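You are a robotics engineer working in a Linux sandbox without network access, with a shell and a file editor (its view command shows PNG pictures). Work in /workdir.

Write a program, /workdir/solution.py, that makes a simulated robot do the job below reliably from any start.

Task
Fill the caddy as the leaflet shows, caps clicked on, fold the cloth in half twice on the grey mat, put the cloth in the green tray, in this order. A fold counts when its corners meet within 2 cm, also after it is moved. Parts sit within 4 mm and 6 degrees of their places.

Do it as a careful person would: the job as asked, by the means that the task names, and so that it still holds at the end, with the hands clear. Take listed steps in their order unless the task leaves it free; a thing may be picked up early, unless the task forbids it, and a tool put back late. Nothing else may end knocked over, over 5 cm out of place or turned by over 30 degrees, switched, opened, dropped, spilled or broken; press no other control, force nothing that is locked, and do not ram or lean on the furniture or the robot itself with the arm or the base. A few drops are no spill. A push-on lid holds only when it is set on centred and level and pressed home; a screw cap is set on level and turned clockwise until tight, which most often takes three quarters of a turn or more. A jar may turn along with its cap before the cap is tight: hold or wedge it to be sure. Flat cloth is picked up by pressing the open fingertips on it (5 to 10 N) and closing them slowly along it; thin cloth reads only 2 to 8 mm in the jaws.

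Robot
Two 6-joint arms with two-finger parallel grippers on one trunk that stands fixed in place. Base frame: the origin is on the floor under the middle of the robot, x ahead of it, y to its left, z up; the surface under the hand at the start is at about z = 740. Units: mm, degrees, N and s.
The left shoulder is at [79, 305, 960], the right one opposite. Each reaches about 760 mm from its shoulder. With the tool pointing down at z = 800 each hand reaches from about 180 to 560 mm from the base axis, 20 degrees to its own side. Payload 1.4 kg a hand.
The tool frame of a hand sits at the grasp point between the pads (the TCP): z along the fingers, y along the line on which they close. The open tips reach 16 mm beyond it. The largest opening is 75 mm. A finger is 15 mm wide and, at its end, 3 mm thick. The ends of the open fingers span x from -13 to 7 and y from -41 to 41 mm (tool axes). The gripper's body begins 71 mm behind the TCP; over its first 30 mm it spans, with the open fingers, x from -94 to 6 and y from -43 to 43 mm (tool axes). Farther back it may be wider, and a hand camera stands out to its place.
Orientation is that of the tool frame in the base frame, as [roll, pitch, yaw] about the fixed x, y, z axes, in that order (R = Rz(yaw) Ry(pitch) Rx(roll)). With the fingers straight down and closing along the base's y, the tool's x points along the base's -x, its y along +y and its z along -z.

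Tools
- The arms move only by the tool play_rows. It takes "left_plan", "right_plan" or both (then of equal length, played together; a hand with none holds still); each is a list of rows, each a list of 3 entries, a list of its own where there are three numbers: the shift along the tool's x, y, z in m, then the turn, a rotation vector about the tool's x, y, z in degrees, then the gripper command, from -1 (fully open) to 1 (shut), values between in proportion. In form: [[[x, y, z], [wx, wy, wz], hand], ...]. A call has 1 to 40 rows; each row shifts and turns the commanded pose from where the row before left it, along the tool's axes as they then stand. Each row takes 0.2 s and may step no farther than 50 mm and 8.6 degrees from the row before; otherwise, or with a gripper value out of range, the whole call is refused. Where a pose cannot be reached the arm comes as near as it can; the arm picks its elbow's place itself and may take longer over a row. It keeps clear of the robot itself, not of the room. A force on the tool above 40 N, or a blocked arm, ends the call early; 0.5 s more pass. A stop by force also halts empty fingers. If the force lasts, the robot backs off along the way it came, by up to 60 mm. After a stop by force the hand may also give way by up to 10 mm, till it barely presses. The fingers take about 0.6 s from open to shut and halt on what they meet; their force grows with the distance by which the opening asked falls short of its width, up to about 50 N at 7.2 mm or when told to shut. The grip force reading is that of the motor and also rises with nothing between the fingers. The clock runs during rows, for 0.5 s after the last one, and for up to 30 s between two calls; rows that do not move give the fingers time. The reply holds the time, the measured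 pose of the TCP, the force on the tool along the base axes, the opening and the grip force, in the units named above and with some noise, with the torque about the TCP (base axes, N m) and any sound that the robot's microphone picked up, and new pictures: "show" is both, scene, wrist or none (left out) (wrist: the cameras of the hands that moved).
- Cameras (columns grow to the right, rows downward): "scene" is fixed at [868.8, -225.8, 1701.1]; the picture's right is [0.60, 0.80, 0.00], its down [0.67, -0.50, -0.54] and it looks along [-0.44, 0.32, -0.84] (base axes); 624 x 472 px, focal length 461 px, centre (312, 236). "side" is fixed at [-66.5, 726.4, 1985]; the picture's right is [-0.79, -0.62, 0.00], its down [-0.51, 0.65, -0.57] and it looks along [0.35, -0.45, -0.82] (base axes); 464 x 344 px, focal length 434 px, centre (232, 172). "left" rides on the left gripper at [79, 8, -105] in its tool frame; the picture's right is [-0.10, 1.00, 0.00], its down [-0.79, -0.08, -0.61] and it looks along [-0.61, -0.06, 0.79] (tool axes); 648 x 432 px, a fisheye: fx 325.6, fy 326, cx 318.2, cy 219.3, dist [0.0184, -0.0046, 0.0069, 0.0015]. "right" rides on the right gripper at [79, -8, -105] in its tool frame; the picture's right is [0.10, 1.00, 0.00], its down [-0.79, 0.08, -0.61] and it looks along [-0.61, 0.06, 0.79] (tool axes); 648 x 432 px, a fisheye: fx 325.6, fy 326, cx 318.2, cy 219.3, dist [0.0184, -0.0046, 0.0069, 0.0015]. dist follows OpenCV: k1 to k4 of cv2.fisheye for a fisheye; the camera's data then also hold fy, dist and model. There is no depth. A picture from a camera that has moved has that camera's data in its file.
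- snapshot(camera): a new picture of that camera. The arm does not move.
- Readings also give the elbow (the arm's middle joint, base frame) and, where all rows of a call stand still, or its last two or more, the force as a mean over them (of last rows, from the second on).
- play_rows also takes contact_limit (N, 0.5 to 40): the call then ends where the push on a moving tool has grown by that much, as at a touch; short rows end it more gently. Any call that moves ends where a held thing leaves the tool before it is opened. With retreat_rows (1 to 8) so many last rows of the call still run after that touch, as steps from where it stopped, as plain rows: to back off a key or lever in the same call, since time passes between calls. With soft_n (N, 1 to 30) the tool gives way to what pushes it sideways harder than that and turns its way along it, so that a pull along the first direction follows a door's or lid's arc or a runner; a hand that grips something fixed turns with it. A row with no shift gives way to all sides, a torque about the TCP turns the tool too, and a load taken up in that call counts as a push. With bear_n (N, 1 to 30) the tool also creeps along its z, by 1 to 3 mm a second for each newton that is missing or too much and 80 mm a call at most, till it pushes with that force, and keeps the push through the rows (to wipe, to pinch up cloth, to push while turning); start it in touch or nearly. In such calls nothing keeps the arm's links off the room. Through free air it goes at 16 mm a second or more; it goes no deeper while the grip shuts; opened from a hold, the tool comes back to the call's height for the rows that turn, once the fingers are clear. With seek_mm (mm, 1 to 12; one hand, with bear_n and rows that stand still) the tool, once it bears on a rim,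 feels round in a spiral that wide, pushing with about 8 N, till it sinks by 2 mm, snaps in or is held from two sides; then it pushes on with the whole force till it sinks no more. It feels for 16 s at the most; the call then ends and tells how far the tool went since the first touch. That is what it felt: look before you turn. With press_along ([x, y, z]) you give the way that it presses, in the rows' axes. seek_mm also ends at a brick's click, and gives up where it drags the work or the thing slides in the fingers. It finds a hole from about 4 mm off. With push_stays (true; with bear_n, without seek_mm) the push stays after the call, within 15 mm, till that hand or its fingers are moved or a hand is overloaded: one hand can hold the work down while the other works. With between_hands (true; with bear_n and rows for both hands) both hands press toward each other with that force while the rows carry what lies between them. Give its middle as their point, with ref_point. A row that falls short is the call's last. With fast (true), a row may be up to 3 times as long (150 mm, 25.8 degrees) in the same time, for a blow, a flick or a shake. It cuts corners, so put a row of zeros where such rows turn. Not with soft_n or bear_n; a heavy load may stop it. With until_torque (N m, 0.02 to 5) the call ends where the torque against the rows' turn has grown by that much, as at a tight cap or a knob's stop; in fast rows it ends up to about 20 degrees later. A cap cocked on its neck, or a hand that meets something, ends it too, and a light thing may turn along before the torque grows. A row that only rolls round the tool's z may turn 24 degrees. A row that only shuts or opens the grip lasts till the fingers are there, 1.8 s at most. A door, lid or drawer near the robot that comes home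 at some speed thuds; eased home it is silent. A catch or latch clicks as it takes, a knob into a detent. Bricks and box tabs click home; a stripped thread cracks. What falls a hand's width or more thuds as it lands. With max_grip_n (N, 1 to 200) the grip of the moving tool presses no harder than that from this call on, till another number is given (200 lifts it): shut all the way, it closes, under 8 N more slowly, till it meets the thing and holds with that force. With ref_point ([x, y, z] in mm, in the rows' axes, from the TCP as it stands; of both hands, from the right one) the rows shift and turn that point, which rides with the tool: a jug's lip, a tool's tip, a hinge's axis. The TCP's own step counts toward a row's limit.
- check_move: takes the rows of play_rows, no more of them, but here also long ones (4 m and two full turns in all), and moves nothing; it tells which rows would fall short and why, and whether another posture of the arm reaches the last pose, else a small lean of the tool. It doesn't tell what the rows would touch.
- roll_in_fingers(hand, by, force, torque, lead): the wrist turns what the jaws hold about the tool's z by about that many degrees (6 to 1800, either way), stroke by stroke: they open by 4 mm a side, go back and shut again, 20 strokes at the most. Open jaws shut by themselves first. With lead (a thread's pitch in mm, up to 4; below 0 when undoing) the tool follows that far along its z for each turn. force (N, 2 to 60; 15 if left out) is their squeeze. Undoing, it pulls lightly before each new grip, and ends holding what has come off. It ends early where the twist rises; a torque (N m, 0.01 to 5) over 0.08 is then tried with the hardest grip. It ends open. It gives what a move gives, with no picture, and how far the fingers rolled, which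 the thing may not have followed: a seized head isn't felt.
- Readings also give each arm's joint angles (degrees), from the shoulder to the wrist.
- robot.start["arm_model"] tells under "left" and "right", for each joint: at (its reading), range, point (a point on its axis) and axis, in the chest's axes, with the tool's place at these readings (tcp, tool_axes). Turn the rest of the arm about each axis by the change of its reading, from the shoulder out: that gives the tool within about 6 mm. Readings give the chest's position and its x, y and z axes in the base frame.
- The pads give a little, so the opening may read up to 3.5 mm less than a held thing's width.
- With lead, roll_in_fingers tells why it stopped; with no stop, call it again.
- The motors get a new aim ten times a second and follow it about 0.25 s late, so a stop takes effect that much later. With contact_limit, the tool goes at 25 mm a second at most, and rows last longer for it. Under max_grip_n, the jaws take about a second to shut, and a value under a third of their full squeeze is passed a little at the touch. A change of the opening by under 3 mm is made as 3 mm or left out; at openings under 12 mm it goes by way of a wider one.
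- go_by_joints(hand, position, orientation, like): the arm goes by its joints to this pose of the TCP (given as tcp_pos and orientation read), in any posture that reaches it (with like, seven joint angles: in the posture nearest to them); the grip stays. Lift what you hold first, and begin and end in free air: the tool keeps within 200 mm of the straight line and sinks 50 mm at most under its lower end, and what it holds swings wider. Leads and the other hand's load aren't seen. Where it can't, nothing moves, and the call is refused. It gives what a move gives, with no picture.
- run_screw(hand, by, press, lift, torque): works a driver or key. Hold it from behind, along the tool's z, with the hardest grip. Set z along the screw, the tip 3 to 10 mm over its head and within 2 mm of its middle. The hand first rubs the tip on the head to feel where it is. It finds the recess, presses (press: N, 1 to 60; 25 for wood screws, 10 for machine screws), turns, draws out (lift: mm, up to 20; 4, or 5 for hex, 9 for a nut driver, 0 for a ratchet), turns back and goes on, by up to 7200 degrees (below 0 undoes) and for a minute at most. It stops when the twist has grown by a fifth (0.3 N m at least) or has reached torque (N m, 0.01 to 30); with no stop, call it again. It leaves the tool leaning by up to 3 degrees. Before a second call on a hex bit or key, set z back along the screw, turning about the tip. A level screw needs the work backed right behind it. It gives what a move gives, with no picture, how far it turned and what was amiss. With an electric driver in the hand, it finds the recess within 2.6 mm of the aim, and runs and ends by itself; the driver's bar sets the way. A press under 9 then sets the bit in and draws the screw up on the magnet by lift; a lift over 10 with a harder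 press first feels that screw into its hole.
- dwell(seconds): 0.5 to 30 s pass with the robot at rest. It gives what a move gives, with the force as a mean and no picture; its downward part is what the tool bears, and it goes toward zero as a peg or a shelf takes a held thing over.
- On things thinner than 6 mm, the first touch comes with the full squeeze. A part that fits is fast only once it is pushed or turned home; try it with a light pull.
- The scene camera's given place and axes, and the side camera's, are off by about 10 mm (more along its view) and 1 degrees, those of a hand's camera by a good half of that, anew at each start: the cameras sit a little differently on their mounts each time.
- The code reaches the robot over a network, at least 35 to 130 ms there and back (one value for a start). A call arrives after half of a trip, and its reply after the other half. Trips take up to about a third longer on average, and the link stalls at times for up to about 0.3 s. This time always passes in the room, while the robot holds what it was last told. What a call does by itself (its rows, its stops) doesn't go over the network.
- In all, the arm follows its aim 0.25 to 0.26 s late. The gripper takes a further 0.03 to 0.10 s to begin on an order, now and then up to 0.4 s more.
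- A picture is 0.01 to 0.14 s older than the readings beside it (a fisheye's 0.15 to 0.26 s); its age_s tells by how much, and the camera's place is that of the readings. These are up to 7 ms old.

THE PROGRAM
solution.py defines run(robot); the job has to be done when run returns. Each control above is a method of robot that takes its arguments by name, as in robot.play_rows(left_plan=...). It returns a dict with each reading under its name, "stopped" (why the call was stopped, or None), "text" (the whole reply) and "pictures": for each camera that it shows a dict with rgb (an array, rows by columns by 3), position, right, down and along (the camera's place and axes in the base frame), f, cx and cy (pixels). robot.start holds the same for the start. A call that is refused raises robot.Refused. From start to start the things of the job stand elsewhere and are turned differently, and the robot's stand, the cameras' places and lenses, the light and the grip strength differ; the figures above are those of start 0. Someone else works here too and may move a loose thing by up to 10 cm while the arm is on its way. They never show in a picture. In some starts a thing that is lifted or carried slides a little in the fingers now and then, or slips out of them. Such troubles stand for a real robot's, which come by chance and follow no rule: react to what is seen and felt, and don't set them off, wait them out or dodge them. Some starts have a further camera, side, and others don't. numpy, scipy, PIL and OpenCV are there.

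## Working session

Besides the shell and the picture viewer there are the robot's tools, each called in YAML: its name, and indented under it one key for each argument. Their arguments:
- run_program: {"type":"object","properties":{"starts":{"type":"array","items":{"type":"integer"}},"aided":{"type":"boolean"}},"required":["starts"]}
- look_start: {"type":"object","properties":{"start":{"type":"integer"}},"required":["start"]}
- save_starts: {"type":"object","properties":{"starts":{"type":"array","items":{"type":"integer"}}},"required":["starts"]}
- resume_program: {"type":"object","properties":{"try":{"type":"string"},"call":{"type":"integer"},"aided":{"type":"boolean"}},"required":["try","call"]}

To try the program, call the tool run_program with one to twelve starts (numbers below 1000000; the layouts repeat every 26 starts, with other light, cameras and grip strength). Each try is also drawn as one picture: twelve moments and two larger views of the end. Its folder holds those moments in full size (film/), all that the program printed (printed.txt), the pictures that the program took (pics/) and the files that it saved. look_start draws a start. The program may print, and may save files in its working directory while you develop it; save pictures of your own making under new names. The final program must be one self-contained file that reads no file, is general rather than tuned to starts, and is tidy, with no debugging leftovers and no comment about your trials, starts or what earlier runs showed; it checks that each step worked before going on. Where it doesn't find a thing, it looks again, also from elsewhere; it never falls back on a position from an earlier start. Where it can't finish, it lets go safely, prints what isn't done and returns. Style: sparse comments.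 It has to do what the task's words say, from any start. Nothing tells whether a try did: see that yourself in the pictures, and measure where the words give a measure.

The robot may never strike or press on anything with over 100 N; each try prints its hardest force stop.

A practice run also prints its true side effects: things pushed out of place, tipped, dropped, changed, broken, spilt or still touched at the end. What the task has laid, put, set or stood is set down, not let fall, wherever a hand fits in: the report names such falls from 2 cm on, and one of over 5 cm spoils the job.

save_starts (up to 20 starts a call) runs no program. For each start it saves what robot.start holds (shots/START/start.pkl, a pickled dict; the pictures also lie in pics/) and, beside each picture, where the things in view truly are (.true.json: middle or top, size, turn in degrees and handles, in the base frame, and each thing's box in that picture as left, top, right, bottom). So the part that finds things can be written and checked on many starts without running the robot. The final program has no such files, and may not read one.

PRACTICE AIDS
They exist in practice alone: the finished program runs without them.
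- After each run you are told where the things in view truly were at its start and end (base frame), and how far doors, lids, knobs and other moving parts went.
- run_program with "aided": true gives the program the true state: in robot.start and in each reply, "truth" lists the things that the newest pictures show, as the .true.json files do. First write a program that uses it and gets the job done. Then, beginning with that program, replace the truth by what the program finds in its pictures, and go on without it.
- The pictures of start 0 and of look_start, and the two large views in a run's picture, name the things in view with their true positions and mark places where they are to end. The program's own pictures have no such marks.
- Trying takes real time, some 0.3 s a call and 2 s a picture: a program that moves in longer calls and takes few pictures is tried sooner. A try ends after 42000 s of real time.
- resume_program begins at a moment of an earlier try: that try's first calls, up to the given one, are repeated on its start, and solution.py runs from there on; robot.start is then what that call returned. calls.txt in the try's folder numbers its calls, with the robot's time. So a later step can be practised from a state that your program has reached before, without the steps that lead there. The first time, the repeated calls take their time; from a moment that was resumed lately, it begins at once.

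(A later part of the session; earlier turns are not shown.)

run_program:
  starts: [0,1,2,4,5,13,15,18,20,22,23,24]
  aided: true

```text
start 0: the program ran to its end; ended at 442 s after 195 calls; force stops 0; side effects: none; picture: runs/148_start0/film.png
truly, at the start (base frame, mm): marker caddy middle [598.0, 318.0, 764.0], turned 62.0 degrees; black marker middle [373.0, 447.0, 755.0], turned -90.0 degrees; blue marker middle [373.0, 535.0, 755.0], turned -90.0 degrees; red marker middle [373.0, 405.0, 755.0], turned -90.0 degrees; green marker middle [373.0, 491.0, 755.0], turned -90.0 degrees; board eraser middle [590.0, 507.0, 755.0], turned 161.0 degrees; board spray bottle middle [312.0, 299.0, 798.0], turned 27.0 degrees; black marker cap middle [473.0, 379.0, 750.0], turned 96.0 degrees; blue marker cap middle [448.0, 322.0, 750.0], turned 25.0 degrees; red marker cap middle [458.0, 271.0, 750.0], turned -10.0 degrees; green marker cap middle [359.0, 366.0, 750.0], turned -173.0 degrees; cloth middle [445.0, 37.0, 744.0], its own corners [[273.0, 169.0, 741.0], [312.0, -134.0, 743.0], [617.0, -90.0, 743.0], [580.0, 196.0, 743.0]], 99% lying open; grey mat top [484.0, 45.0, 742.0], turned -90.0 degrees; tray top [589.0, -276.0, 744.0], turned -92.0 degrees
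truly, at the end (base frame, mm): marker caddy middle [598.0, 318.0, 764.0], turned 62.0 degrees; black marker middle [373.0, 447.0, 755.0], turned -90.0 degrees; blue marker middle [373.0, 535.0, 755.0], turned -90.0 degrees; red marker middle [373.0, 405.0, 755.0], turned -90.0 degrees; green marker middle [373.0, 491.0, 755.0], turned -90.0 degrees; board eraser middle [590.0, 507.0, 755.0], turned 161.0 degrees; board spray bottle middle [644.0, 364.0, 805.0], turned -65.0 degrees; black marker cap middle [473.0, 379.0, 750.0], turned 96.0 degrees; blue marker cap middle [448.0, 322.0, 750.0], turned 25.0 degrees; red marker cap middle [458.0, 271.0, 750.0], turned -10.0 degrees; green marker cap middle [359.0, 366.0, 750.0], turned -173.0 degrees; cloth middle [578.0, -277.0, 749.0], its own corners [[651.0, -336.0, 757.0], [653.0, -349.0, 761.0], [655.0, -351.0, 753.0], [646.0, -330.0, 759.0]], 27% lying open; grey mat top [484.0, 45.0, 742.0], turned -90.0 degrees; tray top [579.0, -280.0, 744.0], turned -94.0 degrees
calls 195 real 820

start 1: the program ran to its end; ended at 346 s after 179 calls; force stops 0; side effects: wb cloth is still touched; picture: runs/148_start1/film.png
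truly, at the start (base frame, mm): marker caddy middle [689.0, 77.0, 763.0], turned -174.0 degrees; black marker middle [473.0, 147.0, 755.0], turned -90.0 degrees; blue marker middle [473.0, 235.0, 755.0], turned -90.0 degrees; red marker middle [473.0, 105.0, 755.0], turned -90.0 degrees; green marker middle [473.0, 191.0, 755.0], turned -90.0 degrees; board eraser middle [657.0, 225.0, 755.0], turned -103.0 degrees; board spray bottle middle [375.0, -120.0, 798.0], turned -109.0 degrees; black marker cap middle [454.0, 25.0, 750.0], turned 161.0 degrees; blue marker cap middle [392.0, -14.0, 750.0], turned -91.0 degrees; red marker cap middle [631.0, -65.0, 752.0], turned -139.0 degrees; green marker cap middle [362.0, 231.0, 750.0], turned 118.0 degrees; cloth middle [613.0, -254.0, 744.0], its own corners [[433.0, -133.0, 743.0], [491.0, -433.0, 743.0], [792.0, -370.0, 741.0], [738.0, -86.0, 743.0]], 99% lying open; grey mat top [584.0, -255.0, 742.0], turned -90.0 degrees; tray top [654.0, -588.0, 744.0], turned -84.0 degrees
truly, at the end (base frame, mm): marker caddy middle [643.0, 39.0, 763.0], turned -174.0 degrees; black marker middle [473.0, 147.0, 755.0], turned -90.0 degrees; blue marker middle [473.0, 235.0, 755.0], turned -90.0 degrees; red marker middle [473.0, 105.0, 755.0], turned -90.0 degrees; green marker middle [473.0, 191.0, 755.0], turned -90.0 degrees; board eraser middle [657.0, 225.0, 755.0], turned -103.0 degrees; board spray bottle middle [579.0, 54.0, 804.0], turned -60.0 degrees; black marker cap middle [455.0, 28.0, 750.0], turned 66.0 degrees; blue marker cap middle [392.0, -14.0, 750.0], turned -91.0 degrees; red marker cap middle [476.0, -1.0, 750.0], turned 124.0 degrees; cloth middle [515.0, -243.0, 744.0], its own corners [[574.0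, -94.0, 751.0], [596.0, -390.0, 743.0], [604.0, -383.0, 743.0], [561.0, -79.0, 743.0]], 52% lying open; grey mat top [584.0, -255.0, 742.0], turned -90.0 degrees; tray top [654.0, -588.0, 744.0], turned -84.0 degrees; green tray middle [654.0, -588.0, 755.0], turned -84.0 degrees; blue charging module middle [659.0, -740.0, 762.0], turned -87.0 degrees; leaflet middle [946.0, -95.0, 873.0], turned -92.0 degrees
  r = _umath_linalg.det(a, signature=signature)
~~^^^^^^^^^^^^^^^^^^^^^^^^
    raise LinAlgError("SVD did not converge")
numpy.linalg.LinAlgError: SVD did not converge

calls 179 real 643

start 2: the program ran to its end; ended at 393 s after 172 calls; force stops 0; side effects: wb cloth is still touched; picture: runs/148_start2/film.png
truly, at the start (base frame, mm): marker caddy middle [621.0, 293.0, 763.0], turned 115.0 degrees; black marker middle [373.0, 397.0, 755.0], turned -90.0 degrees; blue marker middle [373.0, 485.0, 755.0], turned -90.0 degrees; red marker middle [373.0, 355.0, 755.0], turned -90.0 degrees; green marker middle [373.0, 441.0, 755.0], turned -90.0 degrees; board eraser middle [516.0, 470.0, 755.0], turned 110.0 degrees; board spray bottle middle [448.0, 219.0, 798.0], turned 57.0 degrees; black marker cap middle [411.0, 278.0, 750.0], turned 159.0 degrees; blue marker cap middle [315.0, 304.0, 750.0], turned 10.0 degrees; red marker cap middle [389.0, 217.0, 750.0], turned 65.0 degrees; green marker cap middle [287.0, 60.0, 751.0], turned -91.0 degrees; cloth middle [471.0, -35.0, 744.0], its own corners [[303.0, 101.0, 743.0], [333.0, -202.0, 743.0], [639.0, -167.0, 743.0], [611.0, 120.0, 743.0]], 99% lying open; grey mat top [484.0, -5.0, 742.0], turned -90.0 degrees; tray top [602.0, -321.0, 744.0], turned -103.0 degrees
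truly, at the end (base frame, mm): marker caddy middle [621.0, 293.0, 763.0], turned 115.0 degrees; black marker middle [373.0, 397.0, 755.0], turned -90.0 degrees; blue marker middle [373.0, 485.0, 755.0], turned -90.0 degrees; red marker middle [373.0, 355.0, 755.0], turned -90.0 degrees; green marker middle [373.0, 441.0, 755.0], turned -90.0 degrees; board eraser middle [516.0, 470.0, 755.0], turned 110.0 degrees; board spray bottle middle [612.0, 357.0, 804.0], turned 71.0 degrees; black marker cap middle [411.0, 278.0, 750.0], turned 159.0 degrees; blue marker cap middle [315.0, 304.0, 750.0], turned 10.0 degrees; red marker cap middle [389.0, 217.0, 750.0], turned 65.0 degrees; green marker cap middle [256.0, -7.0, 750.0], turned 73.0 degrees; cloth middle [402.0, -71.0, 761.0], its own corners [[454.0, -124.0, 809.0], [459.0, -129.0, 810.0], [462.0, -133.0, 810.0], [440.0, -109.0, 819.0]], 24% lying open; grey mat top [484.0, -5.0, 742.0], turned -90.0 degrees; tray top [581.0, -326.0, 744.0], turned -96.0 degrees; green tray middle [581.0, -326.0, 755.0], turned -96.0 degrees; leaflet middle [882.0, 180.0, 873.0], turned -83.0 degrees
calls 172 real 737

start 4: the program ran to its end; ended at 466 s after 187 calls; force stops 0; side effects: none; picture: runs/148_start4/film.png
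truly, at the start (base frame, mm): marker caddy middle [601.0, 348.0, 763.0], turned 131.0 degrees; black marker middle [373.0, 447.0, 755.0], turned -90.0 degrees; blue marker middle [373.0, 535.0, 755.0], turned -90.0 degrees; red marker middle [373.0, 405.0, 755.0], turned -90.0 degrees; green marker middle [373.0, 491.0, 755.0], turned -90.0 degrees; board eraser middle [580.0, 525.0, 755.0], turned 60.0 degrees; board spray bottle middle [388.0, 284.0, 798.0], turned -156.0 degrees; black marker cap middle [320.0, 331.0, 750.0], turned -85.0 degrees; blue marker cap middle [431.0, 357.0, 750.0], turned -128.0 degrees; red marker cap middle [476.0, 251.0, 751.0], turned 85.0 degrees; green marker cap middle [487.0, 554.0, 750.0], turned 136.0 degrees; cloth middle [511.0, 55.0, 744.0], its own corners [[341.0, 189.0, 743.0], [376.0, -115.0, 743.0], [681.0, -74.0, 743.0], [648.0, 213.0, 743.0]], 99% lying open; grey mat top [484.0, 45.0, 742.0], turned -90.0 degrees; tray top [662.0, -274.0, 744.0], turned -88.0 degrees
truly, at the end (base frame, mm): marker caddy middle [601.0, 348.0, 763.0], turned 131.0 degrees; black marker middle [373.0, 447.0, 755.0], turned -90.0 degrees; blue marker middle [373.0, 535.0, 755.0], turned -90.0 degrees; red marker middle [373.0, 405.0, 755.0], turned -90.0 degrees; green marker middle [373.0, 491.0, 755.0], turned -90.0 degrees; board eraser middle [580.0, 525.0, 755.0], turned 60.0 degrees; board spray bottle middle [575.0, 407.0, 804.0], turned -101.0 degrees; black marker cap middle [320.0, 331.0, 750.0], turned -85.0 degrees; blue marker cap middle [431.0, 357.0, 750.0], turned -128.0 degrees; red marker cap middle [476.0, 251.0, 751.0], turned 85.0 degrees; green marker cap middle [487.0, 554.0, 750.0], turned 136.0 degrees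; cloth middle [658.0, -293.0, 748.0], its own corners [[730.0, -362.0, 748.0], [734.0, -368.0, 747.0], [729.0, -363.0, 745.0], [720.0, -348.0, 766.0]], 27% lying open; grey mat top [484.0, 45.0, 742.0], turned -90.0 degrees; tray top [652.0, -281.0, 744.0], turned -91.0 degrees
calls 187 real 852

start 5: the program ran to its end; ended at 343 s after 157 calls; force stops 0; side effects: none; picture: runs/148_start5/film.png
truly, at the start (base frame, mm): marker caddy middle [531.0, 163.0, 764.0], turned -99.0 degrees; black marker middle [323.0, 297.0, 755.0], turned -90.0 degrees; blue marker middle [323.0, 385.0, 755.0], turned -90.0 degrees; red marker middle [323.0, 255.0, 755.0], turned -90.0 degrees; green marker middle [323.0, 341.0, 755.0], turned -90.0 degrees; board eraser middle [517.0, 336.0, 755.0], turned -20.0 degrees; board spray bottle middle [419.0, 202.0, 798.0], turned -156.0 degrees; black marker cap middle [343.0, 101.0, 751.0], turned 99.0 degrees; blue marker cap middle [231.0, 158.0, 750.0], turned -84.0 degrees; red marker cap middle [426.0, 338.0, 750.0], turned -93.0 degrees; green marker cap middle [353.0, 176.0, 750.0], turned -27.0 degrees; cloth middle [416.0, -91.0, 744.0], its own corners [[245.0, 42.0, 743.0], [282.0, -262.0, 743.0], [587.0, -219.0, 743.0], [552.0, 67.0, 746.0]], 99% lying open; grey mat top [434.0, -105.0, 742.0], turned -90.0 degrees; tray top [625.0, -400.0, 744.0], turned -85.0 degrees
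truly, at the end (base frame, mm): marker caddy middle [531.0, 163.0, 764.0], turned -99.0 degrees; black marker middle [323.0, 297.0, 755.0], turned -90.0 degrees; blue marker middle [323.0, 385.0, 755.0], turned -90.0 degrees; red marker middle [323.0, 255.0, 755.0], turned -90.0 degrees; green marker middle [323.0, 341.0, 755.0], turned -90.0 degrees; board eraser middle [517.0, 336.0, 755.0], turned -20.0 degrees; board spray bottle middle [419.0, 202.0, 798.0], turned -156.0 degrees; black marker cap middle [343.0, 101.0, 751.0], turned 99.0 degrees; blue marker cap middle [231.0, 158.0, 750.0], turned -84.0 degrees; red marker cap middle [426.0, 338.0, 750.0], turned -93.0 degrees; green marker cap middle [353.0, 176.0, 750.0], turned -27.0 degrees; cloth middle [609.0, -416.0, 748.0], its own corners [[685.0, -481.0, 748.0], [682.0, -487.0, 748.0], [686.0, -487.0, 746.0], [684.0, -472.0, 751.0]], 26% lying open; grey mat top [434.0, -105.0, 742.0], turned -90.0 degrees; tray top [610.0, -412.0, 744.0], turned -88.0 degrees
calls 157 real 702

start 13: the program ran to its end; ended at 564 s after 241 calls; force stops 0; side effects: none; picture: runs/148_start13/film.png
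truly, at the start (base frame, mm): marker caddy middle [539.0, 350.0, 763.0], turned -90.0 degrees; black marker middle [373.0, 447.0, 755.0], turned -90.0 degrees; blue marker middle [373.0, 535.0, 755.0], turned -90.0 degrees; red marker middle [373.0, 405.0, 755.0], turned -90.0 degrees; green marker middle [373.0, 491.0, 755.0], turned -90.0 degrees; board eraser middle [590.0, 506.0, 755.0], turned 178.0 degrees; board spray bottle middle [324.0, 269.0, 798.0], turned -22.0 degrees; black marker cap middle [297.0, 352.0, 750.0], turned -135.0 degrees; blue marker cap middle [408.0, 255.0, 750.0], turned 131.0 degrees; red marker cap middle [680.0, 458.0, 750.0], turned -103.0 degrees; green marker cap middle [641.0, 355.0, 750.0], turned -53.0 degrees; cloth middle [471.0, 13.0, 744.0], its own corners [[302.0, 149.0, 743.0], [333.0, -155.0, 743.0], [639.0, -118.0, 743.0], [610.0, 169.0, 743.0]], 99% lying open; grey mat top [484.0, 45.0, 742.0], turned -90.0 degrees; tray top [588.0, -255.0, 744.0], turned -91.0 degrees
truly, at the end (base frame, mm): marker caddy middle [539.0, 350.0, 763.0], turned -90.0 degrees; black marker middle [373.0, 447.0, 755.0], turned -90.0 degrees; blue marker middle [373.0, 535.0, 755.0], turned -90.0 degrees; red marker middle [373.0, 405.0, 755.0], turned -90.0 degrees; green marker middle [373.0, 491.0, 755.0], turned -90.0 degrees; board eraser middle [590.0, 506.0, 755.0], turned 178.0 degrees; board spray bottle middle [518.0, 290.0, 804.0], turned -141.0 degrees; black marker cap middle [297.0, 352.0, 750.0], turned -135.0 degrees; blue marker cap middle [408.0, 255.0, 750.0], turned 131.0 degrees; red marker cap middle [680.0, 458.0, 750.0], turned -103.0 degrees; green marker cap middle [641.0, 355.0, 750.0], turned -53.0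 degrees; cloth middle [591.0, -272.0, 749.0], its own corners [[660.0, -347.0, 754.0], [658.0, -345.0, 747.0], [657.0, -343.0, 745.0], [663.0, -345.0, 755.0]], 26% lying open; grey mat top [484.0, 45.0, 742.0], turned -90.0 degrees; tray top [584.0, -263.0, 744.0], turned -92.0 degrees
calls 241 real 934

start 15: the program ran to its end; ended at 394 s after 182 calls; force stops 0; side effects: wb cloth is still touched; picture: runs/148_start15/film.png
truly, at the start (base frame, mm): marker caddy middle [584.0, 212.0, 764.0], turned 44.0 degrees; black marker middle [373.0, 347.0, 755.0], turned -90.0 degrees; blue marker middle [373.0, 435.0, 755.0], turned -90.0 degrees; red marker middle [373.0, 305.0, 755.0], turned -90.0 degrees; green marker middle [373.0, 391.0, 755.0], turned -90.0 degrees; board eraser middle [639.0, 396.0, 755.0], turned -171.0 degrees; board spray bottle middle [513.0, 364.0, 798.0], turned -111.0 degrees; black marker cap middle [440.0, 250.0, 750.0], turned 77.0 degrees; blue marker cap middle [390.0, 174.0, 750.0], turned -156.0 degrees; red marker cap middle [291.0, 245.0, 750.0], turned 103.0 degrees; green marker cap middle [272.0, 350.0, 750.0], turned 65.0 degrees; cloth middle [450.0, -87.0, 744.0], its own corners [[284.0, 52.0, 743.0], [309.0, -252.0, 743.0], [616.0, -221.0, 743.0], [592.0, 67.0, 743.0]], 99% lying open; grey mat top [484.0, -55.0, 742.0], turned -90.0 degrees; tray top [641.0, -386.0, 744.0], turned -89.0 degrees
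truly, at the end (base frame, mm): marker caddy middle [584.0, 212.0, 764.0], turned 44.0 degrees; black marker middle [373.0, 347.0, 755.0], turned -90.0 degrees; blue marker middle [373.0, 435.0, 755.0], turned -90.0 degrees; red marker middle [373.0, 305.0, 755.0], turned -90.0 degrees; green marker middle [373.0, 391.0, 755.0], turned -90.0 degrees; board eraser middle [639.0, 396.0, 755.0], turned -171.0 degrees; board spray bottle middle [513.0, 364.0, 798.0], turned -111.0 degrees; black marker cap middle [440.0, 250.0, 750.0], turned 77.0 degrees; blue marker cap middle [390.0, 174.0, 750.0], turned -156.0 degrees; red marker cap middle [291.0, 245.0, 750.0], turned 103.0 degrees; green marker cap middle [272.0, 350.0, 750.0], turned 65.0 degrees; cloth middle [381.0, -124.0, 758.0], its own corners [[439.0, -191.0, 799.0], [440.0, -193.0, 789.0], [435.0, -186.0, 786.0], [425.0, -176.0, 812.0]], 25% lying open; grey mat top [484.0, -55.0, 742.0], turned -90.0 degrees; tray top [571.0, -377.0, 744.0], turned -93.0 degrees; green tray middle [571.0, -377.0, 755.0], turned -93.0 degrees; blue charging module middle [559.0, -540.0, 762.0], turned -87.0 degrees
calls 182 real 715

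start 18: the program ran to its end; ended at 521 s after 222 calls; force stops 0; side effects: none; picture: runs/148_start18/film.png
truly, at the start (base frame, mm): marker caddy middle [691.0, 256.0, 763.0], turned 2.0 degrees; black marker middle [473.0, 397.0, 755.0], turned -90.0 degrees; blue marker middle [473.0, 485.0, 755.0], turned -90.0 degrees; red marker middle [473.0, 355.0, 755.0], turned -90.0 degrees; green marker middle [473.0, 441.0, 755.0], turned -90.0 degrees; board eraser middle [718.0, 420.0, 755.0], turned 51.0 degrees; board spray bottle middle [516.0, 222.0, 798.0], turned 91.0 degrees; black marker cap middle [392.0, 222.0, 750.0], turned -145.0 degrees; blue marker cap middle [440.0, 222.0, 750.0], turned -79.0 degrees; red marker cap middle [358.0, 466.0, 750.0], turned -42.0 degrees; green marker cap middle [533.0, 302.0, 750.0], turned -52.0 degrees; cloth middle [584.0, -5.0, 744.0], its own corners [[413.0, 127.0, 743.0], [450.0, -176.0, 743.0], [755.0, -132.0, 743.0], [720.0, 153.0, 743.0]], 99% lying open; grey mat top [584.0, -5.0, 742.0], turned -90.0 degrees; tray top [759.0, -339.0, 744.0], turned -96.0 degrees
truly, at the end (base frame, mm): marker caddy middle [691.0, 256.0, 763.0], turned 2.0 degrees; black marker middle [473.0, 397.0, 755.0], turned -90.0 degrees; blue marker middle [473.0, 485.0, 755.0], turned -90.0 degrees; red marker middle [473.0, 355.0, 755.0], turned -90.0 degrees; green marker middle [473.0, 441.0, 755.0], turned -90.0 degrees; board eraser middle [718.0, 420.0, 755.0], turned 51.0 degrees; board spray bottle middle [754.0, 237.0, 804.0], turned 85.0 degrees; black marker cap middle [392.0, 222.0, 750.0], turned -145.0 degrees; blue marker cap middle [440.0, 222.0, 750.0], turned -79.0 degrees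; red marker cap middle [358.0, 466.0, 750.0], turned -42.0 degrees; green marker cap middle [533.0, 302.0, 750.0], turned -52.0 degrees; cloth middle [728.0, -349.0, 748.0], its own corners [[791.0, -430.0, 759.0], [792.0, -430.0, 751.0], [792.0, -427.0, 746.0], [784.0, -402.0, 767.0]], 26% lying open; grey mat top [584.0, -5.0, 742.0], turned -90.0 degrees; tray top [730.0, -336.0, 744.0], turned -97.0 degrees
calls 222 real 911

start 20: the program ran to its end; ended at 203 s after 98 calls; force stops 0; side effects: wb cloth is still touched; picture: runs/148_start20/film.png
truly, at the start (base frame, mm): marker caddy middle [478.0, 255.0, 763.0], turned -85.0 degrees; black marker middle [323.0, 347.0, 755.0], turned -90.0 degrees; blue marker middle [323.0, 435.0, 755.0], turned -90.0 degrees; red marker middle [323.0, 305.0, 755.0], turned -90.0 degrees; green marker middle [323.0, 391.0, 755.0], turned -90.0 degrees; board eraser middle [468.0, 405.0, 755.0], turned 8.0 degrees; board spray bottle middle [364.0, 215.0, 798.0], turned -176.0 degrees; black marker cap middle [289.0, 151.0, 750.0], turned 169.0 degrees; blue marker cap middle [383.0, 150.0, 750.0], turned 16.0 degrees; red marker cap middle [564.0, 329.0, 750.0], turned -90.0 degrees; green marker cap middle [579.0, 263.0, 750.0], turned -129.0 degrees; cloth middle [396.0, -65.0, 744.0], its own corners [[214.0, 51.0, 741.0], [278.0, -247.0, 743.0], [578.0, -176.0, 743.0], [517.0, 106.0, 743.0]], 99% lying open; grey mat top [434.0, -55.0, 742.0], turned -90.0 degrees; tray top [592.0, -380.0, 744.0], turned -102.0 degrees
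truly, at the end (base frame, mm): marker caddy middle [478.0, 255.0, 763.0], turned -85.0 degrees; black marker middle [323.0, 347.0, 755.0], turned -90.0 degrees; blue marker middle [323.0, 435.0, 755.0], turned -90.0 degrees; red marker middle [323.0, 305.0, 755.0], turned -90.0 degrees; green marker middle [323.0, 391.0, 755.0], turned -90.0 degrees; board eraser middle [468.0, 405.0, 755.0], turned 8.0 degrees; board spray bottle middle [464.0, 194.0, 804.0], turned 171.0 degrees; black marker cap middle [289.0, 151.0, 750.0], turned 169.0 degrees; blue marker cap middle [383.0, 150.0, 750.0], turned 16.0 degrees; red marker cap middle [564.0, 329.0, 750.0], turned -90.0 degrees; green marker cap middle [579.0, 263.0, 750.0], turned -129.0 degrees; cloth middle [394.0, -120.0, 757.0], its own corners [[271.0, -55.0, 743.0], [406.0, -226.0, 803.0], [444.0, -233.0, 743.0], [483.0, 55.0, 743.0]], 50% lying open; grey mat top [434.0, -55.0, 742.0], turned -90.0 degrees; tray top [592.0, -380.0, 744.0], turned -102.0 degrees; green tray middle [592.0, -380.0, 755.0], turned -102.0 degrees; blue charging module middle [509.0, -540.0, 762.0], turned -87.0 degrees
calls 98 real 452

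start 22: the program ran to its end; ended at 465 s after 216 calls; force stops 0; side effects: wb cloth is still touched; picture: runs/148_start22/film.png
truly, at the start (base frame, mm): marker caddy middle [589.0, 200.0, 763.0], turned -90.0 degrees; black marker middle [423.0, 297.0, 755.0], turned -90.0 degrees; blue marker middle [423.0, 385.0, 755.0], turned -90.0 degrees; red marker middle [423.0, 255.0, 755.0], turned -90.0 degrees; green marker middle [423.0, 341.0, 755.0], turned -90.0 degrees; board eraser middle [595.0, 369.0, 755.0], turned -155.0 degrees; board spray bottle middle [480.0, 180.0, 798.0], turned -35.0 degrees; black marker cap middle [350.0, 95.0, 750.0], turned 29.0 degrees; blue marker cap middle [322.0, 309.0, 750.0], turned 0.0 degrees; red marker cap middle [674.0, 239.0, 750.0], turned 13.0 degrees; green marker cap middle [475.0, 123.0, 750.0], turned -176.0 degrees; cloth middle [582.0, -85.0, 744.0], its own corners [[408.0, 44.0, 743.0], [451.0, -259.0, 743.0], [755.0, -209.0, 741.0], [715.0, 77.0, 743.0]], 99% lying open; grey mat top [534.0, -105.0, 742.0], turned -90.0 degrees; tray top [609.0, -443.0, 744.0], turned -91.0 degrees
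truly, at the end (base frame, mm): marker caddy middle [589.0, 200.0, 763.0], turned -90.0 degrees; black marker middle [423.0, 297.0, 755.0], turned -90.0 degrees; blue marker middle [423.0, 385.0, 755.0], turned -90.0 degrees; red marker middle [423.0, 255.0, 755.0], turned -90.0 degrees; green marker middle [423.0, 341.0, 755.0], turned -90.0 degrees; board eraser middle [595.0, 369.0, 755.0], turned -155.0 degrees; board spray bottle middle [480.0, 180.0, 798.0], turned -35.0 degrees; black marker cap middle [350.0, 95.0, 750.0], turned 29.0 degrees; blue marker cap middle [322.0, 309.0, 750.0], turned 0.0 degrees; red marker cap middle [674.0, 239.0, 750.0], turned 13.0 degrees; green marker cap middle [475.0, 123.0, 750.0], turned -176.0 degrees; cloth middle [432.0, -191.0, 758.0], its own corners [[483.0, -249.0, 803.0], [486.0, -252.0, 804.0], [487.0, -254.0, 803.0], [483.0, -249.0, 806.0]], 24% lying open; grey mat top [534.0, -105.0, 742.0], turned -90.0 degrees; tray top [582.0, -431.0, 744.0], turned -96.0 degrees; green tray middle [582.0, -431.0, 755.0], turned -96.0 degrees; blue charging module middle [609.0, -590.0, 762.0], turned -87.0 degrees
calls 216 real 855

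start 23: the program ran to its end; ended at 363 s after 156 calls; force stops 0; side effects: none; picture: runs/148_start23/film.png
truly, at the start (base frame, mm): marker caddy middle [540.0, 184.0, 763.0], turned -91.0 degrees; black marker middle [373.0, 297.0, 755.0], turned -90.0 degrees; blue marker middle [373.0, 385.0, 755.0], turned -90.0 degrees; red marker middle [373.0, 255.0, 755.0], turned -90.0 degrees; green marker middle [373.0, 341.0, 755.0], turned -90.0 degrees; board eraser middle [633.0, 368.0, 755.0], turned -149.0 degrees; board spray bottle middle [518.0, 320.0, 798.0], turned -155.0 degrees; black marker cap middle [306.0, 106.0, 750.0], turned 169.0 degrees; blue marker cap middle [408.0, 153.0, 750.0], turned 133.0 degrees; red marker cap middle [688.0, 108.0, 750.0], turned 177.0 degrees; green marker cap middle [425.0, 99.0, 750.0], turned -174.0 degrees; cloth middle [439.0, -120.0, 744.0], its own corners [[269.0, 13.0, 741.0], [304.0, -290.0, 743.0], [609.0, -248.0, 743.0], [576.0, 38.0, 743.0]], 99% lying open; grey mat top [484.0, -105.0, 742.0], turned -90.0 degrees; tray top [595.0, -416.0, 744.0], turned -98.0 degrees
truly, at the end (base frame, mm): marker caddy middle [540.0, 184.0, 763.0], turned -91.0 degrees; black marker middle [373.0, 297.0, 755.0], turned -90.0 degrees; blue marker middle [373.0, 385.0, 755.0], turned -90.0 degrees; red marker middle [373.0, 255.0, 755.0], turned -90.0 degrees; green marker middle [373.0, 341.0, 755.0], turned -90.0 degrees; board eraser middle [633.0, 368.0, 755.0], turned -149.0 degrees; board spray bottle middle [518.0, 320.0, 798.0], turned -155.0 degrees; black marker cap middle [306.0, 106.0, 750.0], turned 169.0 degrees; blue marker cap middle [408.0, 153.0, 750.0], turned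 133.0 degrees; red marker cap middle [688.0, 108.0, 750.0], turned 177.0 degrees; green marker cap middle [425.0, 99.0, 750.0], turned -174.0 degrees; cloth middle [594.0, -435.0, 749.0], its own corners [[655.0, -531.0, 761.0], [654.0, -497.0, 747.0], [648.0, -508.0, 745.0], [650.0, -513.0, 760.0]], 28% lying open; grey mat top [484.0, -105.0, 742.0], turned -90.0 degrees; tray top [579.0, -420.0, 744.0], turned -99.0 degrees; green tray middle [579.0, -420.0, 755.0], turned -99.0 degrees; blue charging module middle [559.0, -590.0, 762.0], turned -87.0 degrees
calls 156 real 800

start 24: the program did not end by itself; ended at 243 s after 131 calls; force stops 0; side effects: wb spray is still touched; picture: runs/148_start24/film.png
truly, at the start (base frame, mm): marker caddy middle [494.0, 211.0, 763.0], turned -103.0 degrees; black marker middle [323.0, 297.0, 755.0], turned -90.0 degrees; blue marker middle [323.0, 385.0, 755.0], turned -90.0 degrees; red marker middle [323.0, 255.0, 755.0], turned -90.0 degrees; green marker middle [323.0, 341.0, 755.0], turned -90.0 degrees; board eraser middle [544.0, 371.0, 755.0], turned -23.0 degrees; board spray bottle middle [612.0, 156.0, 798.0], turned 4.0 degrees; black marker cap middle [314.0, 115.0, 750.0], turned 28.0 degrees; blue marker cap middle [235.0, 128.0, 750.0], turned -21.0 degrees; red marker cap middle [294.0, 151.0, 750.0], turned -113.0 degrees; green marker cap middle [276.0, 432.0, 750.0], turned -65.0 degrees; cloth middle [481.0, -129.0, 744.0], its own corners [[315.0, 10.0, 743.0], [340.0, -294.0, 743.0], [647.0, -263.0, 741.0], [623.0, 24.0, 743.0]], 99% lying open; grey mat top [434.0, -105.0, 742.0], turned -90.0 degrees; tray top [644.0, -424.0, 744.0], turned -105.0 degrees
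truly, at the end (base frame, mm): marker caddy middle [494.0, 211.0, 763.0], turned -103.0 degrees; black marker middle [323.0, 297.0, 755.0], turned -90.0 degrees; blue marker middle [323.0, 385.0, 755.0], turned -90.0 degrees; red marker middle [323.0, 255.0, 755.0], turned -90.0 degrees; green marker middle [323.0, 341.0, 755.0], turned -90.0 degrees; board eraser middle [544.0, 371.0, 755.0], turned -23.0 degrees; board spray bottle middle [475.0, 143.0, 861.0], turned -65.0 degrees; black marker cap middle [314.0, 115.0, 750.0], turned 28.0 degrees; blue marker cap middle [235.0, 128.0, 750.0], turned -21.0 degrees; red marker cap middle [294.0, 151.0, 750.0], turned -113.0 degrees; green marker cap middle [276.0, 432.0, 750.0], turned -65.0 degrees; cloth middle [481.0, -129.0, 744.0], its own corners [[315.0, 10.0, 743.0], [340.0, -294.0, 743.0], [647.0, -263.0, 741.0], [623.0, 24.0, 743.0]], 99% lying open; grey mat top [434.0, -105.0, 742.0], turned -90.0 degrees; tray top [644.0, -424.0, 744.0], turned -105.0 degrees; leaflet middle [771.0, 180.0, 873.0], turned -95.0 degrees
```

```bash
cd /workdir && ./uv.sh 148 FOLD_AGAIN lifted freed patted; for s in 1 24; do echo == $s; tail -22 runs/148_start$s/out.txt | cut -c1-170; done; tail -5 runs/148_start24/printed.txt | cut -c1-200
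```

```text
0: d(0,8,11,14) F1 0,-8|-9,4 F2 -1,4,5|1,-6,7|-6,4,7 S12/12 lifted -13,2,8|-4,0,0|-19,4,6 S20/19 freed -15,5,4|-4,-1,7|-23,6,5 S23/23
1: d(0,8,11,14) Traceback (most recent call last):
2: F1 -9,-10|-9,2 F2 -9,-2,7|-5,-5,7|-18,-3,10 S21/19 STUCK a pose was out of reach
4: F1 -5,-7|-5,6 F2 -4,1,7|1,1,9|-10,4,18 S21/11 lifted -4,0,1|1,0,2|-28,1,15 S31/28 freed 0,1,3|6,0,2|-18,3,21 S31/24
5: d(0,8,11,14) F1 -7,-11|-9,-3 F2 -3,6,3|-3,-7,3|-6,6,8 S14/13 lifted -6,1,1|-5,1,0|-13,4,7 S16/14 freed -4,3,2|-2,-2,2|-11,8,4 S15/14
13: F1 -7,-10|-8,2 F2 2,8,3|-4,2,2|3,-4,5 S12/12 lifted 1,1,7|-3,0,0|0,0,8 S8/4 freed 5,-1,9|2,-1,2|6,3,10 S12/6
15: F1 0,-14|-7,-1 F2 7,11,1|6,-6,7|-6,0,9 S19/18 STUCK a pose was out of reach
18: F1 -7,-9|-9,4 F2 3,-10,4|2,1,4|-10,-7,15 S19/14 lifted -6,0,15|0,0,2|-37,9,21 S44/39 freed 1,-6,17|1,-6,6|-27,8,19 S34/31
20: STUCK the cloth is out of reach
22: F1 -5,-9|-9,4 F2 -6,8,5|-1,-1,5|-5,6,9 S12/11 STUCK a pose was out of reach
23: F1 4,-9|-4,7 F2 23,-16,0|-7,13,4|-4,-1,10 S41/41 lifted 12,2,23|-13,10,6|-13,-1,16 S31/26 freed 16,-5,16|-7,10,13|2,-5,26 S28/28 patted 23,-7,17|-6,11,2|6,-1,15 S37/34 STUCK a pose was out of reach
24: d(0,8,11,14)
== 1
    self.play({arm: arm.orders(path) for arm, path in paths.items()})
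    ~~~~~~~~~^^^^^^^^^^^^^^^^^^^^^^^^^^^^^^^^^^^^^^^^^^^^^^^^^^^^^^^^
  File "solution.py", line 977, in play
    sizes = [np.maximum(norm(shift) / 42, norm(swing) / 7.5) for shift, swing in (arm.steps(o) for arm, o in orders.items())]
                                                                                 ^^^^^^^^^^^^^^^^^^^^^^^^^^^^^^^^^^^^^^^^^^^
  File "solution.py", line 977, in <genexpr>
    sizes = [np.maximum(norm(shift) / 42, norm(swing) / 7.5) for shift, swing in (arm.steps(o) for arm, o in orders.items())]
                                                                                  ~~~~~~~~~^^^
  File "solution.py", line 356, in steps
    return steps.p, turn_of(steps.R)
                    ~~~~~~~^^^^^^^^^
  File "solution.py", line 55, in turn_of
    return Rotation.from_matrix(R).as_rotvec(degrees=True)
           ~~~~~~~~~~~~~~~~~~~~^^^
  File "scipy/spatial/transform/_rotation.pyx", line 1159, in scipy.spatial.transform._rotation.Rotation.from_matrix
    u, s, vh = gufunc(a, signature=signature)
               ~~~~~~^^^^^^^^^^^^^^^^^^^^^^^^
    raise LinAlgError("SVD did not converge")
numpy.linalg.LinAlgError: SVD did not converge

== 24
    refit caddy 0.89 moved [-0.2 -0.2  0.2] err [-0.1  1.   1.3] tilt 0
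   miss [ 4.5 -0.  -2.9] skew 1.5
   slid? 0.58 -> 0.81
   hold 0.81 [-0. -0.  0.] [0. 0. 0.] 35.6
    refit caddy 0.90 moved [-0.  -0.1  0. ] err [-0.2  0.9  1.4] tilt 0
   miss [ 1.3 -0.9  0.3] skew 4.8
   hold 0.70 [-0.   0.2 -0. ] [ 0.2 -0.2 -0.2] 35.6
    refit caddy 0.90 moved [-0.1  0.2 -0.3] err [-0.3  1.1  1.1] tilt 0
   miss [-0.6 -0.4 -0.4] skew 0.4
   dip [ 0.6  2.8 17.5] 2.3
   dip [-0.8 -0.5 14.1] 5.9
   dip [-1.6 -0.6 13. ] 7.3
   lowered [ 2.5 -2.3 13.1]
   lowered [ 6.9 -5.9  8.9]
   lowered [ 7.  -4.4  9.1]
   put cost 4 left tilt 47 q5 -12 q6 13
   slid? 0.51 -> 0.80
   hold 0.80 [0. 0. 0.] [0. 0. 0.] 35.6
    refit caddy 0.87 moved [ 0.1 -0.   0.1] err [-0.2  1.1  1.2] tilt 0
   miss [ 14.4  -6.9 -12.3] skew 26.4
   put cost inf left tilt 73 q5 -69 q6 134
   STUCK the bottle does not go in 129
```

```bash
cd /workdir && for s in 2 15 22 23; do grep -h -B1 -A1 -E "fell short|out of reach" runs/148_start$s/text.txt | cut -c1-330 | tail -3; done; echo; for s in 2 4 18 23 13; do echo == $s; grep -E "c2 \[|blue|height|pinch right" runs/148_start$s/out.txt | sed -E 's/ +/ /g' | cut -c1-110; done; ls runs/148_start24; tail -3 runs/148_start24/calls.txt | cut -c1-200
```

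```text
171 play_rows {'right_plan': 3} 390.3 None []
172 play_rows {'right_plan': 11} 393.3 None ['right hand out of reach, approached as far as the arm can: row 11 (row 11: the arm would meet the other arm; short by 5.0 mm and 1.0 degrees)']
181 play_rows {'right_plan': 3} 391.5 None []
182 play_rows {'right_plan': 11} 393.9 None ['right hand out of reach, approached as far as the arm can: row 8 (row 8: the arm would meet the other arm; short by 6.0 mm and 1.0 degrees)']
215 play_rows {'right_plan': 3} 462.1 None []
216 play_rows {'right_plan': 11} 465.1 None ['right hand out of reach, approached as far as the arm can: row 10 (row 10: the arm would meet the other arm; short by 5.0 mm and 1.0 degrees)']
155 play_rows {'right_plan': 4} 361.2 None []
156 play_rows {'right_plan': 4} 363.2 None ["right hand out of reach, approached as far as the arm can: row 1 (row 1: the arm can't take that pose from this posture; short by 0.0 mm and 3.0 degrees)"]

== 2
 pinch right tilt 5 z -1.7 0.8 -> 0.7 inner slid 3.9 opening 2.6
 blue 0.00 21
 c2 [1. 1.] outmost [ 3. -2.] top [-8. 2.] [-18. -3.]
 pinch right tilt 23 z -0.0 -0.6 -> -0.6 inner slid -21.9 opening 2.6
== 4
 pinch right tilt 1 z -0.2 0.5 -> 0.6 inner slid 1.0 opening 1.9
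 blue 0.00 21
 c2 [1. 1.] outmost [ 4. -1.] top [-13. 1.] [-15. 2.]
 c2 [1. 1.] outmost [ 6. -1.] top [-8. 3.] [-10. 4.]
 pinch right tilt 26 z 0.3 -0.7 -> -0.7 inner slid -23.6 opening 2.1
 blue 0.00 21
 height 3 [ 1. 3. 4. 22.]
== 18
 pinch right tilt 2 z -1.6 -0.6 -> -0.8 inner slid 2.0 opening 2.6
 blue 0.00 21
 c2 [ 0. -1.] outmost [ 7. -2.] top [-19. -1.] [-21. 2.]
 c2 [ 0. -1.] outmost [ 8. -1.] top [-5. 8.] [-7. 9.]
 c2 [ 0. -1.] outmost [13. 6.] top [-0. 12.] [-8. 6.]
 c2 [ 0. -1.] outmost [13. -2.] top [-3. -4.] [-10. -7.]
 pinch right tilt 23 z -1.0 -1.8 -> -2.0 inner slid -27.9 opening 3.0
 blue 0.00 21
== 23
 pinch right tilt 1 z 0.8 1.0 -> 1.0 inner slid 0.5 opening 4.1
 pinch right tilt 24 z 0.1 2.8 -> 1.5 inner slid 2.4 opening 4.1
 blue 0.00 21
 c2 [1. 2.] outmost [ 20. -19.] top [-5. -2.] [-4. -1.]
 pinch right tilt 26 z 0.8 -0.2 -> 0.0 inner slid -46.0 opening 3.1
 blue 0.00 21
 height 27 [ 1. 14. 17. 27.]
== 13
 pinch right tilt 5 z -1.8 1.0 -> 0.8 inner slid 3.2 opening 1.7
 blue 0.00 21
 c2 [1. 1.] outmost [10. -1.] top [3. 6.] [ 3. -4.]
 pinch right tilt 21 z 0.8 -0.0 -> 1.0 inner slid -20.6 opening 13.3
 blue 0.00 21
c_084_pre.jpg
c_091_base.jpg
c_093_put.jpg
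c_096_put.jpg
c_101_put.jpg
c_111_put.jpg
c_115_put.jpg
c_118_put.jpg
c_128_put.jpg
calls.txt
film
film.png
log.pkl
out.txt
pics
printed.txt
solution.py
states.pkl
text.txt
129 240.6 s play_rows
130 241.6 s play_rows
131 243.2 s play_rows
```

```bash
cd /workdir && for r in 141 142 143 144; do echo == $r; ./uv.sh $r stack freed | sed 's/F1 [^ ]* //' | grep freed | cut -c1-170; done; cat cv.sh zo.sh; free -m | head -2
```

```text
== 141
== 142
4: d3 stack 1,6,7|2,1,7|-10,0,10 S14/12 freed 10,-3,14|1,-6,10|-11,8,24 S27/23
== 143
4: d7 stack 1,6,7|2,1,7|-10,0,10 S14/12 freed 5,5,16|4,3,7|-13,12,17 S25/20
== 144
4: d11 stack 1,6,7|2,1,7|-10,0,10 S14/12 freed 162,-91,-6|157,-105,-13|129,-80,-3 S189/189
#!/bin/bash
# cv.sh cols globs... : montage of scene crops (round the cloth) and wrist pictures
python3 - "$@" <<'PY'
import glob,cv2,sys,numpy as np
from mont import mont
F=[f for g in sys.argv[2:] for f in sorted(glob.glob('runs/'+g),key=lambda f:(f.split('/')[1],f.split('/')[-1][2:]))];ims=[]
for f in F:
    im=cv2.imread(f)
    if '/s_' in f:
        b,g,r=np.moveaxis(im.astype(float),-1,0);n,_,st,c=cv2.connectedComponentsWithStats(np.uint8((b>1.5*r)&(b>1.1*g)&(b>40)));k=1+st[1:,4].argmax() if n>1 else 0;w=int(max(st[k,2],st[k,3],90)*.7)
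        x,y=int(st[k,0]+st[k,2]/2),int(st[k,1]+st[k,3]/2);im=cv2.resize(cv2.copyMakeBorder(im,w,w,w,w,0)[y:y+2*w,x:x+2*w],(300,300),interpolation=cv2.INTER_CUBIC)
    else: im=cv2.resize(im[0:400,124:524],(300,300))
    ims.append(np.uint8(255*(im/255.)**.8))
mont(ims,int(sys.argv[1]),'tmp/a.png',1,[f[5:8]+'.'+f.split('/')[1].split('start')[1]+f.split('/')[-1][1:-4] for f in F])
PY
#!/bin/bash
# zo.sh cols globs : zoom on the cloth's tip in wrist pictures
python3 - "$@" <<'PY'
import glob,cv2,sys,numpy as np
from mont import mont
F=[f for g in sys.argv[2:] for f in sorted(glob.glob('runs/'+g))];ims=[]
for f in F:
    im=cv2.imread(f)[30:270,204:444];l=cv2.cvtColor(im,cv2.COLOR_BGR2LAB);l[...,0]=cv2.createCLAHE(4,(2,2)).apply(l[...,0])
    ims.append(cv2.resize(cv2.cvtColor(l,cv2.COLOR_LAB2BGR),(330,330),interpolation=cv2.INTER_CUBIC))
mont(ims,int(sys.argv[1]),'tmp/a.png',1,[f[5:8]+'.'+f.split('/')[1].split('start')[1]+f.split('/')[-1][5:-4] for f in F])
PY
               total        used        free      shared  buff/cache   available
Mem:            3984         359        3392          13         460        3625
```

```bash
cd /workdir && ./zo.sh 5 "148_start2/v_*above*" "148_start4/v_*above*" "148_start18/v_*above*" "148_start23/v_*above*" "148_start0/v_*above*"  "148_start15/v_*above*"; cat /sys/fs/cgroup/memory.events 2>/dev/null; dmesg 2>/dev/null | tail -3; cat off.py | head -60
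```

```text
from lib import *
import pickle,glob,sys,time
from mont import mont
import camlib
np.set_printoptions(precision=2,suppress=True,linewidth=170)
def load(f):
    f=open(f,'rb');L=[]
    while True:
        try:L.append(pickle.load(f))
        except EOFError:return L
def start_of(d):
    st=load(d+'/log.pkl')[0][3]
    for p in st['pictures'].values(): p['rgb']=cv2.imdecode(p['png'],1)
    return st
def survey(d,side,sel=slice(None)):
    arm=Arm(side,start_of(d));V=[]
    for s,q,o,rgb in pickle.load(open(d+'/survey.pkl','rb'))[0]:
        if s==side: arm.q,arm.opening=q,o;V.append(View(arm,rgb))
    return arm,V[sel]
def cal(s,side='left'): return pickle.load(open(f'tmp/cal_{s}_{side}.pkl','rb'))
def to_world(mat,T):
    m=T['grey mat']['top'];return mat*flat(m[0],m[1],MAT).inv()
def bench(run,tag='cal',cls=None):
    f=sorted(glob.glob(f'/workdir/runs/{run}/ck_*_{tag}_*.pkl'),key=lambda f:int(f.split('ck_')[1].split('_')[0]))[-1]
    cls=cls or globals().get('Job') or Survey
    b=cls.__new__(cls);b.__dict__.update(undump(f));return b
def ortho(views,x0,x1,y0,y1,step,z=742):
    g=Map(x0,x1,y0,y1,step);L=g.layers(views,z)
    im=np.stack([consensus(L[...,k]) for k in (2,1,0)],-1)
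    return np.ascontiguousarray(np.uint8(np.clip(im[::-1,::-1]*220,0,255))),lambda p:(int((y1-p[1])/step),int((x1-p[0])/step))
def replay(run,b,call):
    """puts the bench in its state at a look of a run; returns the view"""
    d=f'/workdir/runs/{run}';L=[(n,r) for n,name,kw,r in load(d+'/log.pkl') if name!='start' and r['pictures']]
    side=[c for n,r in L if n==call for c in r['pictures']][0];k=[n for n,r in L if side in r['pictures']].index(call)
    f=sorted(glob.glob(f'{d}/pics/*_{side}.png'),key=lambda f:int(f.split('/')[-1].split('_')[0]));f=f[len(f)-sum(side in r['pictures'] for n,r in L)+k]
    arm=getattr(b,side);arm.read(dict(L)[call])
    if glob.glob(d+'/states.pkl'):
        n,_,A,T,b.true_cloth=[s for s in load(d+'/states.pkl') if s[0]==call][0];by={t.name:t for t in b.things}
        for a,(q,o,held,hold) in zip(b.arms,A): a.q,a.opening,a.held,a.hold=q,o,by.get(held),hold and Pose(*hold)
        for name,(p,R,base) in T.items(): by[name].pose,by[name].base=Pose(p,R),by.get(base)
    return View(arm,cv2.imread(f)[...,::-1].copy())
```

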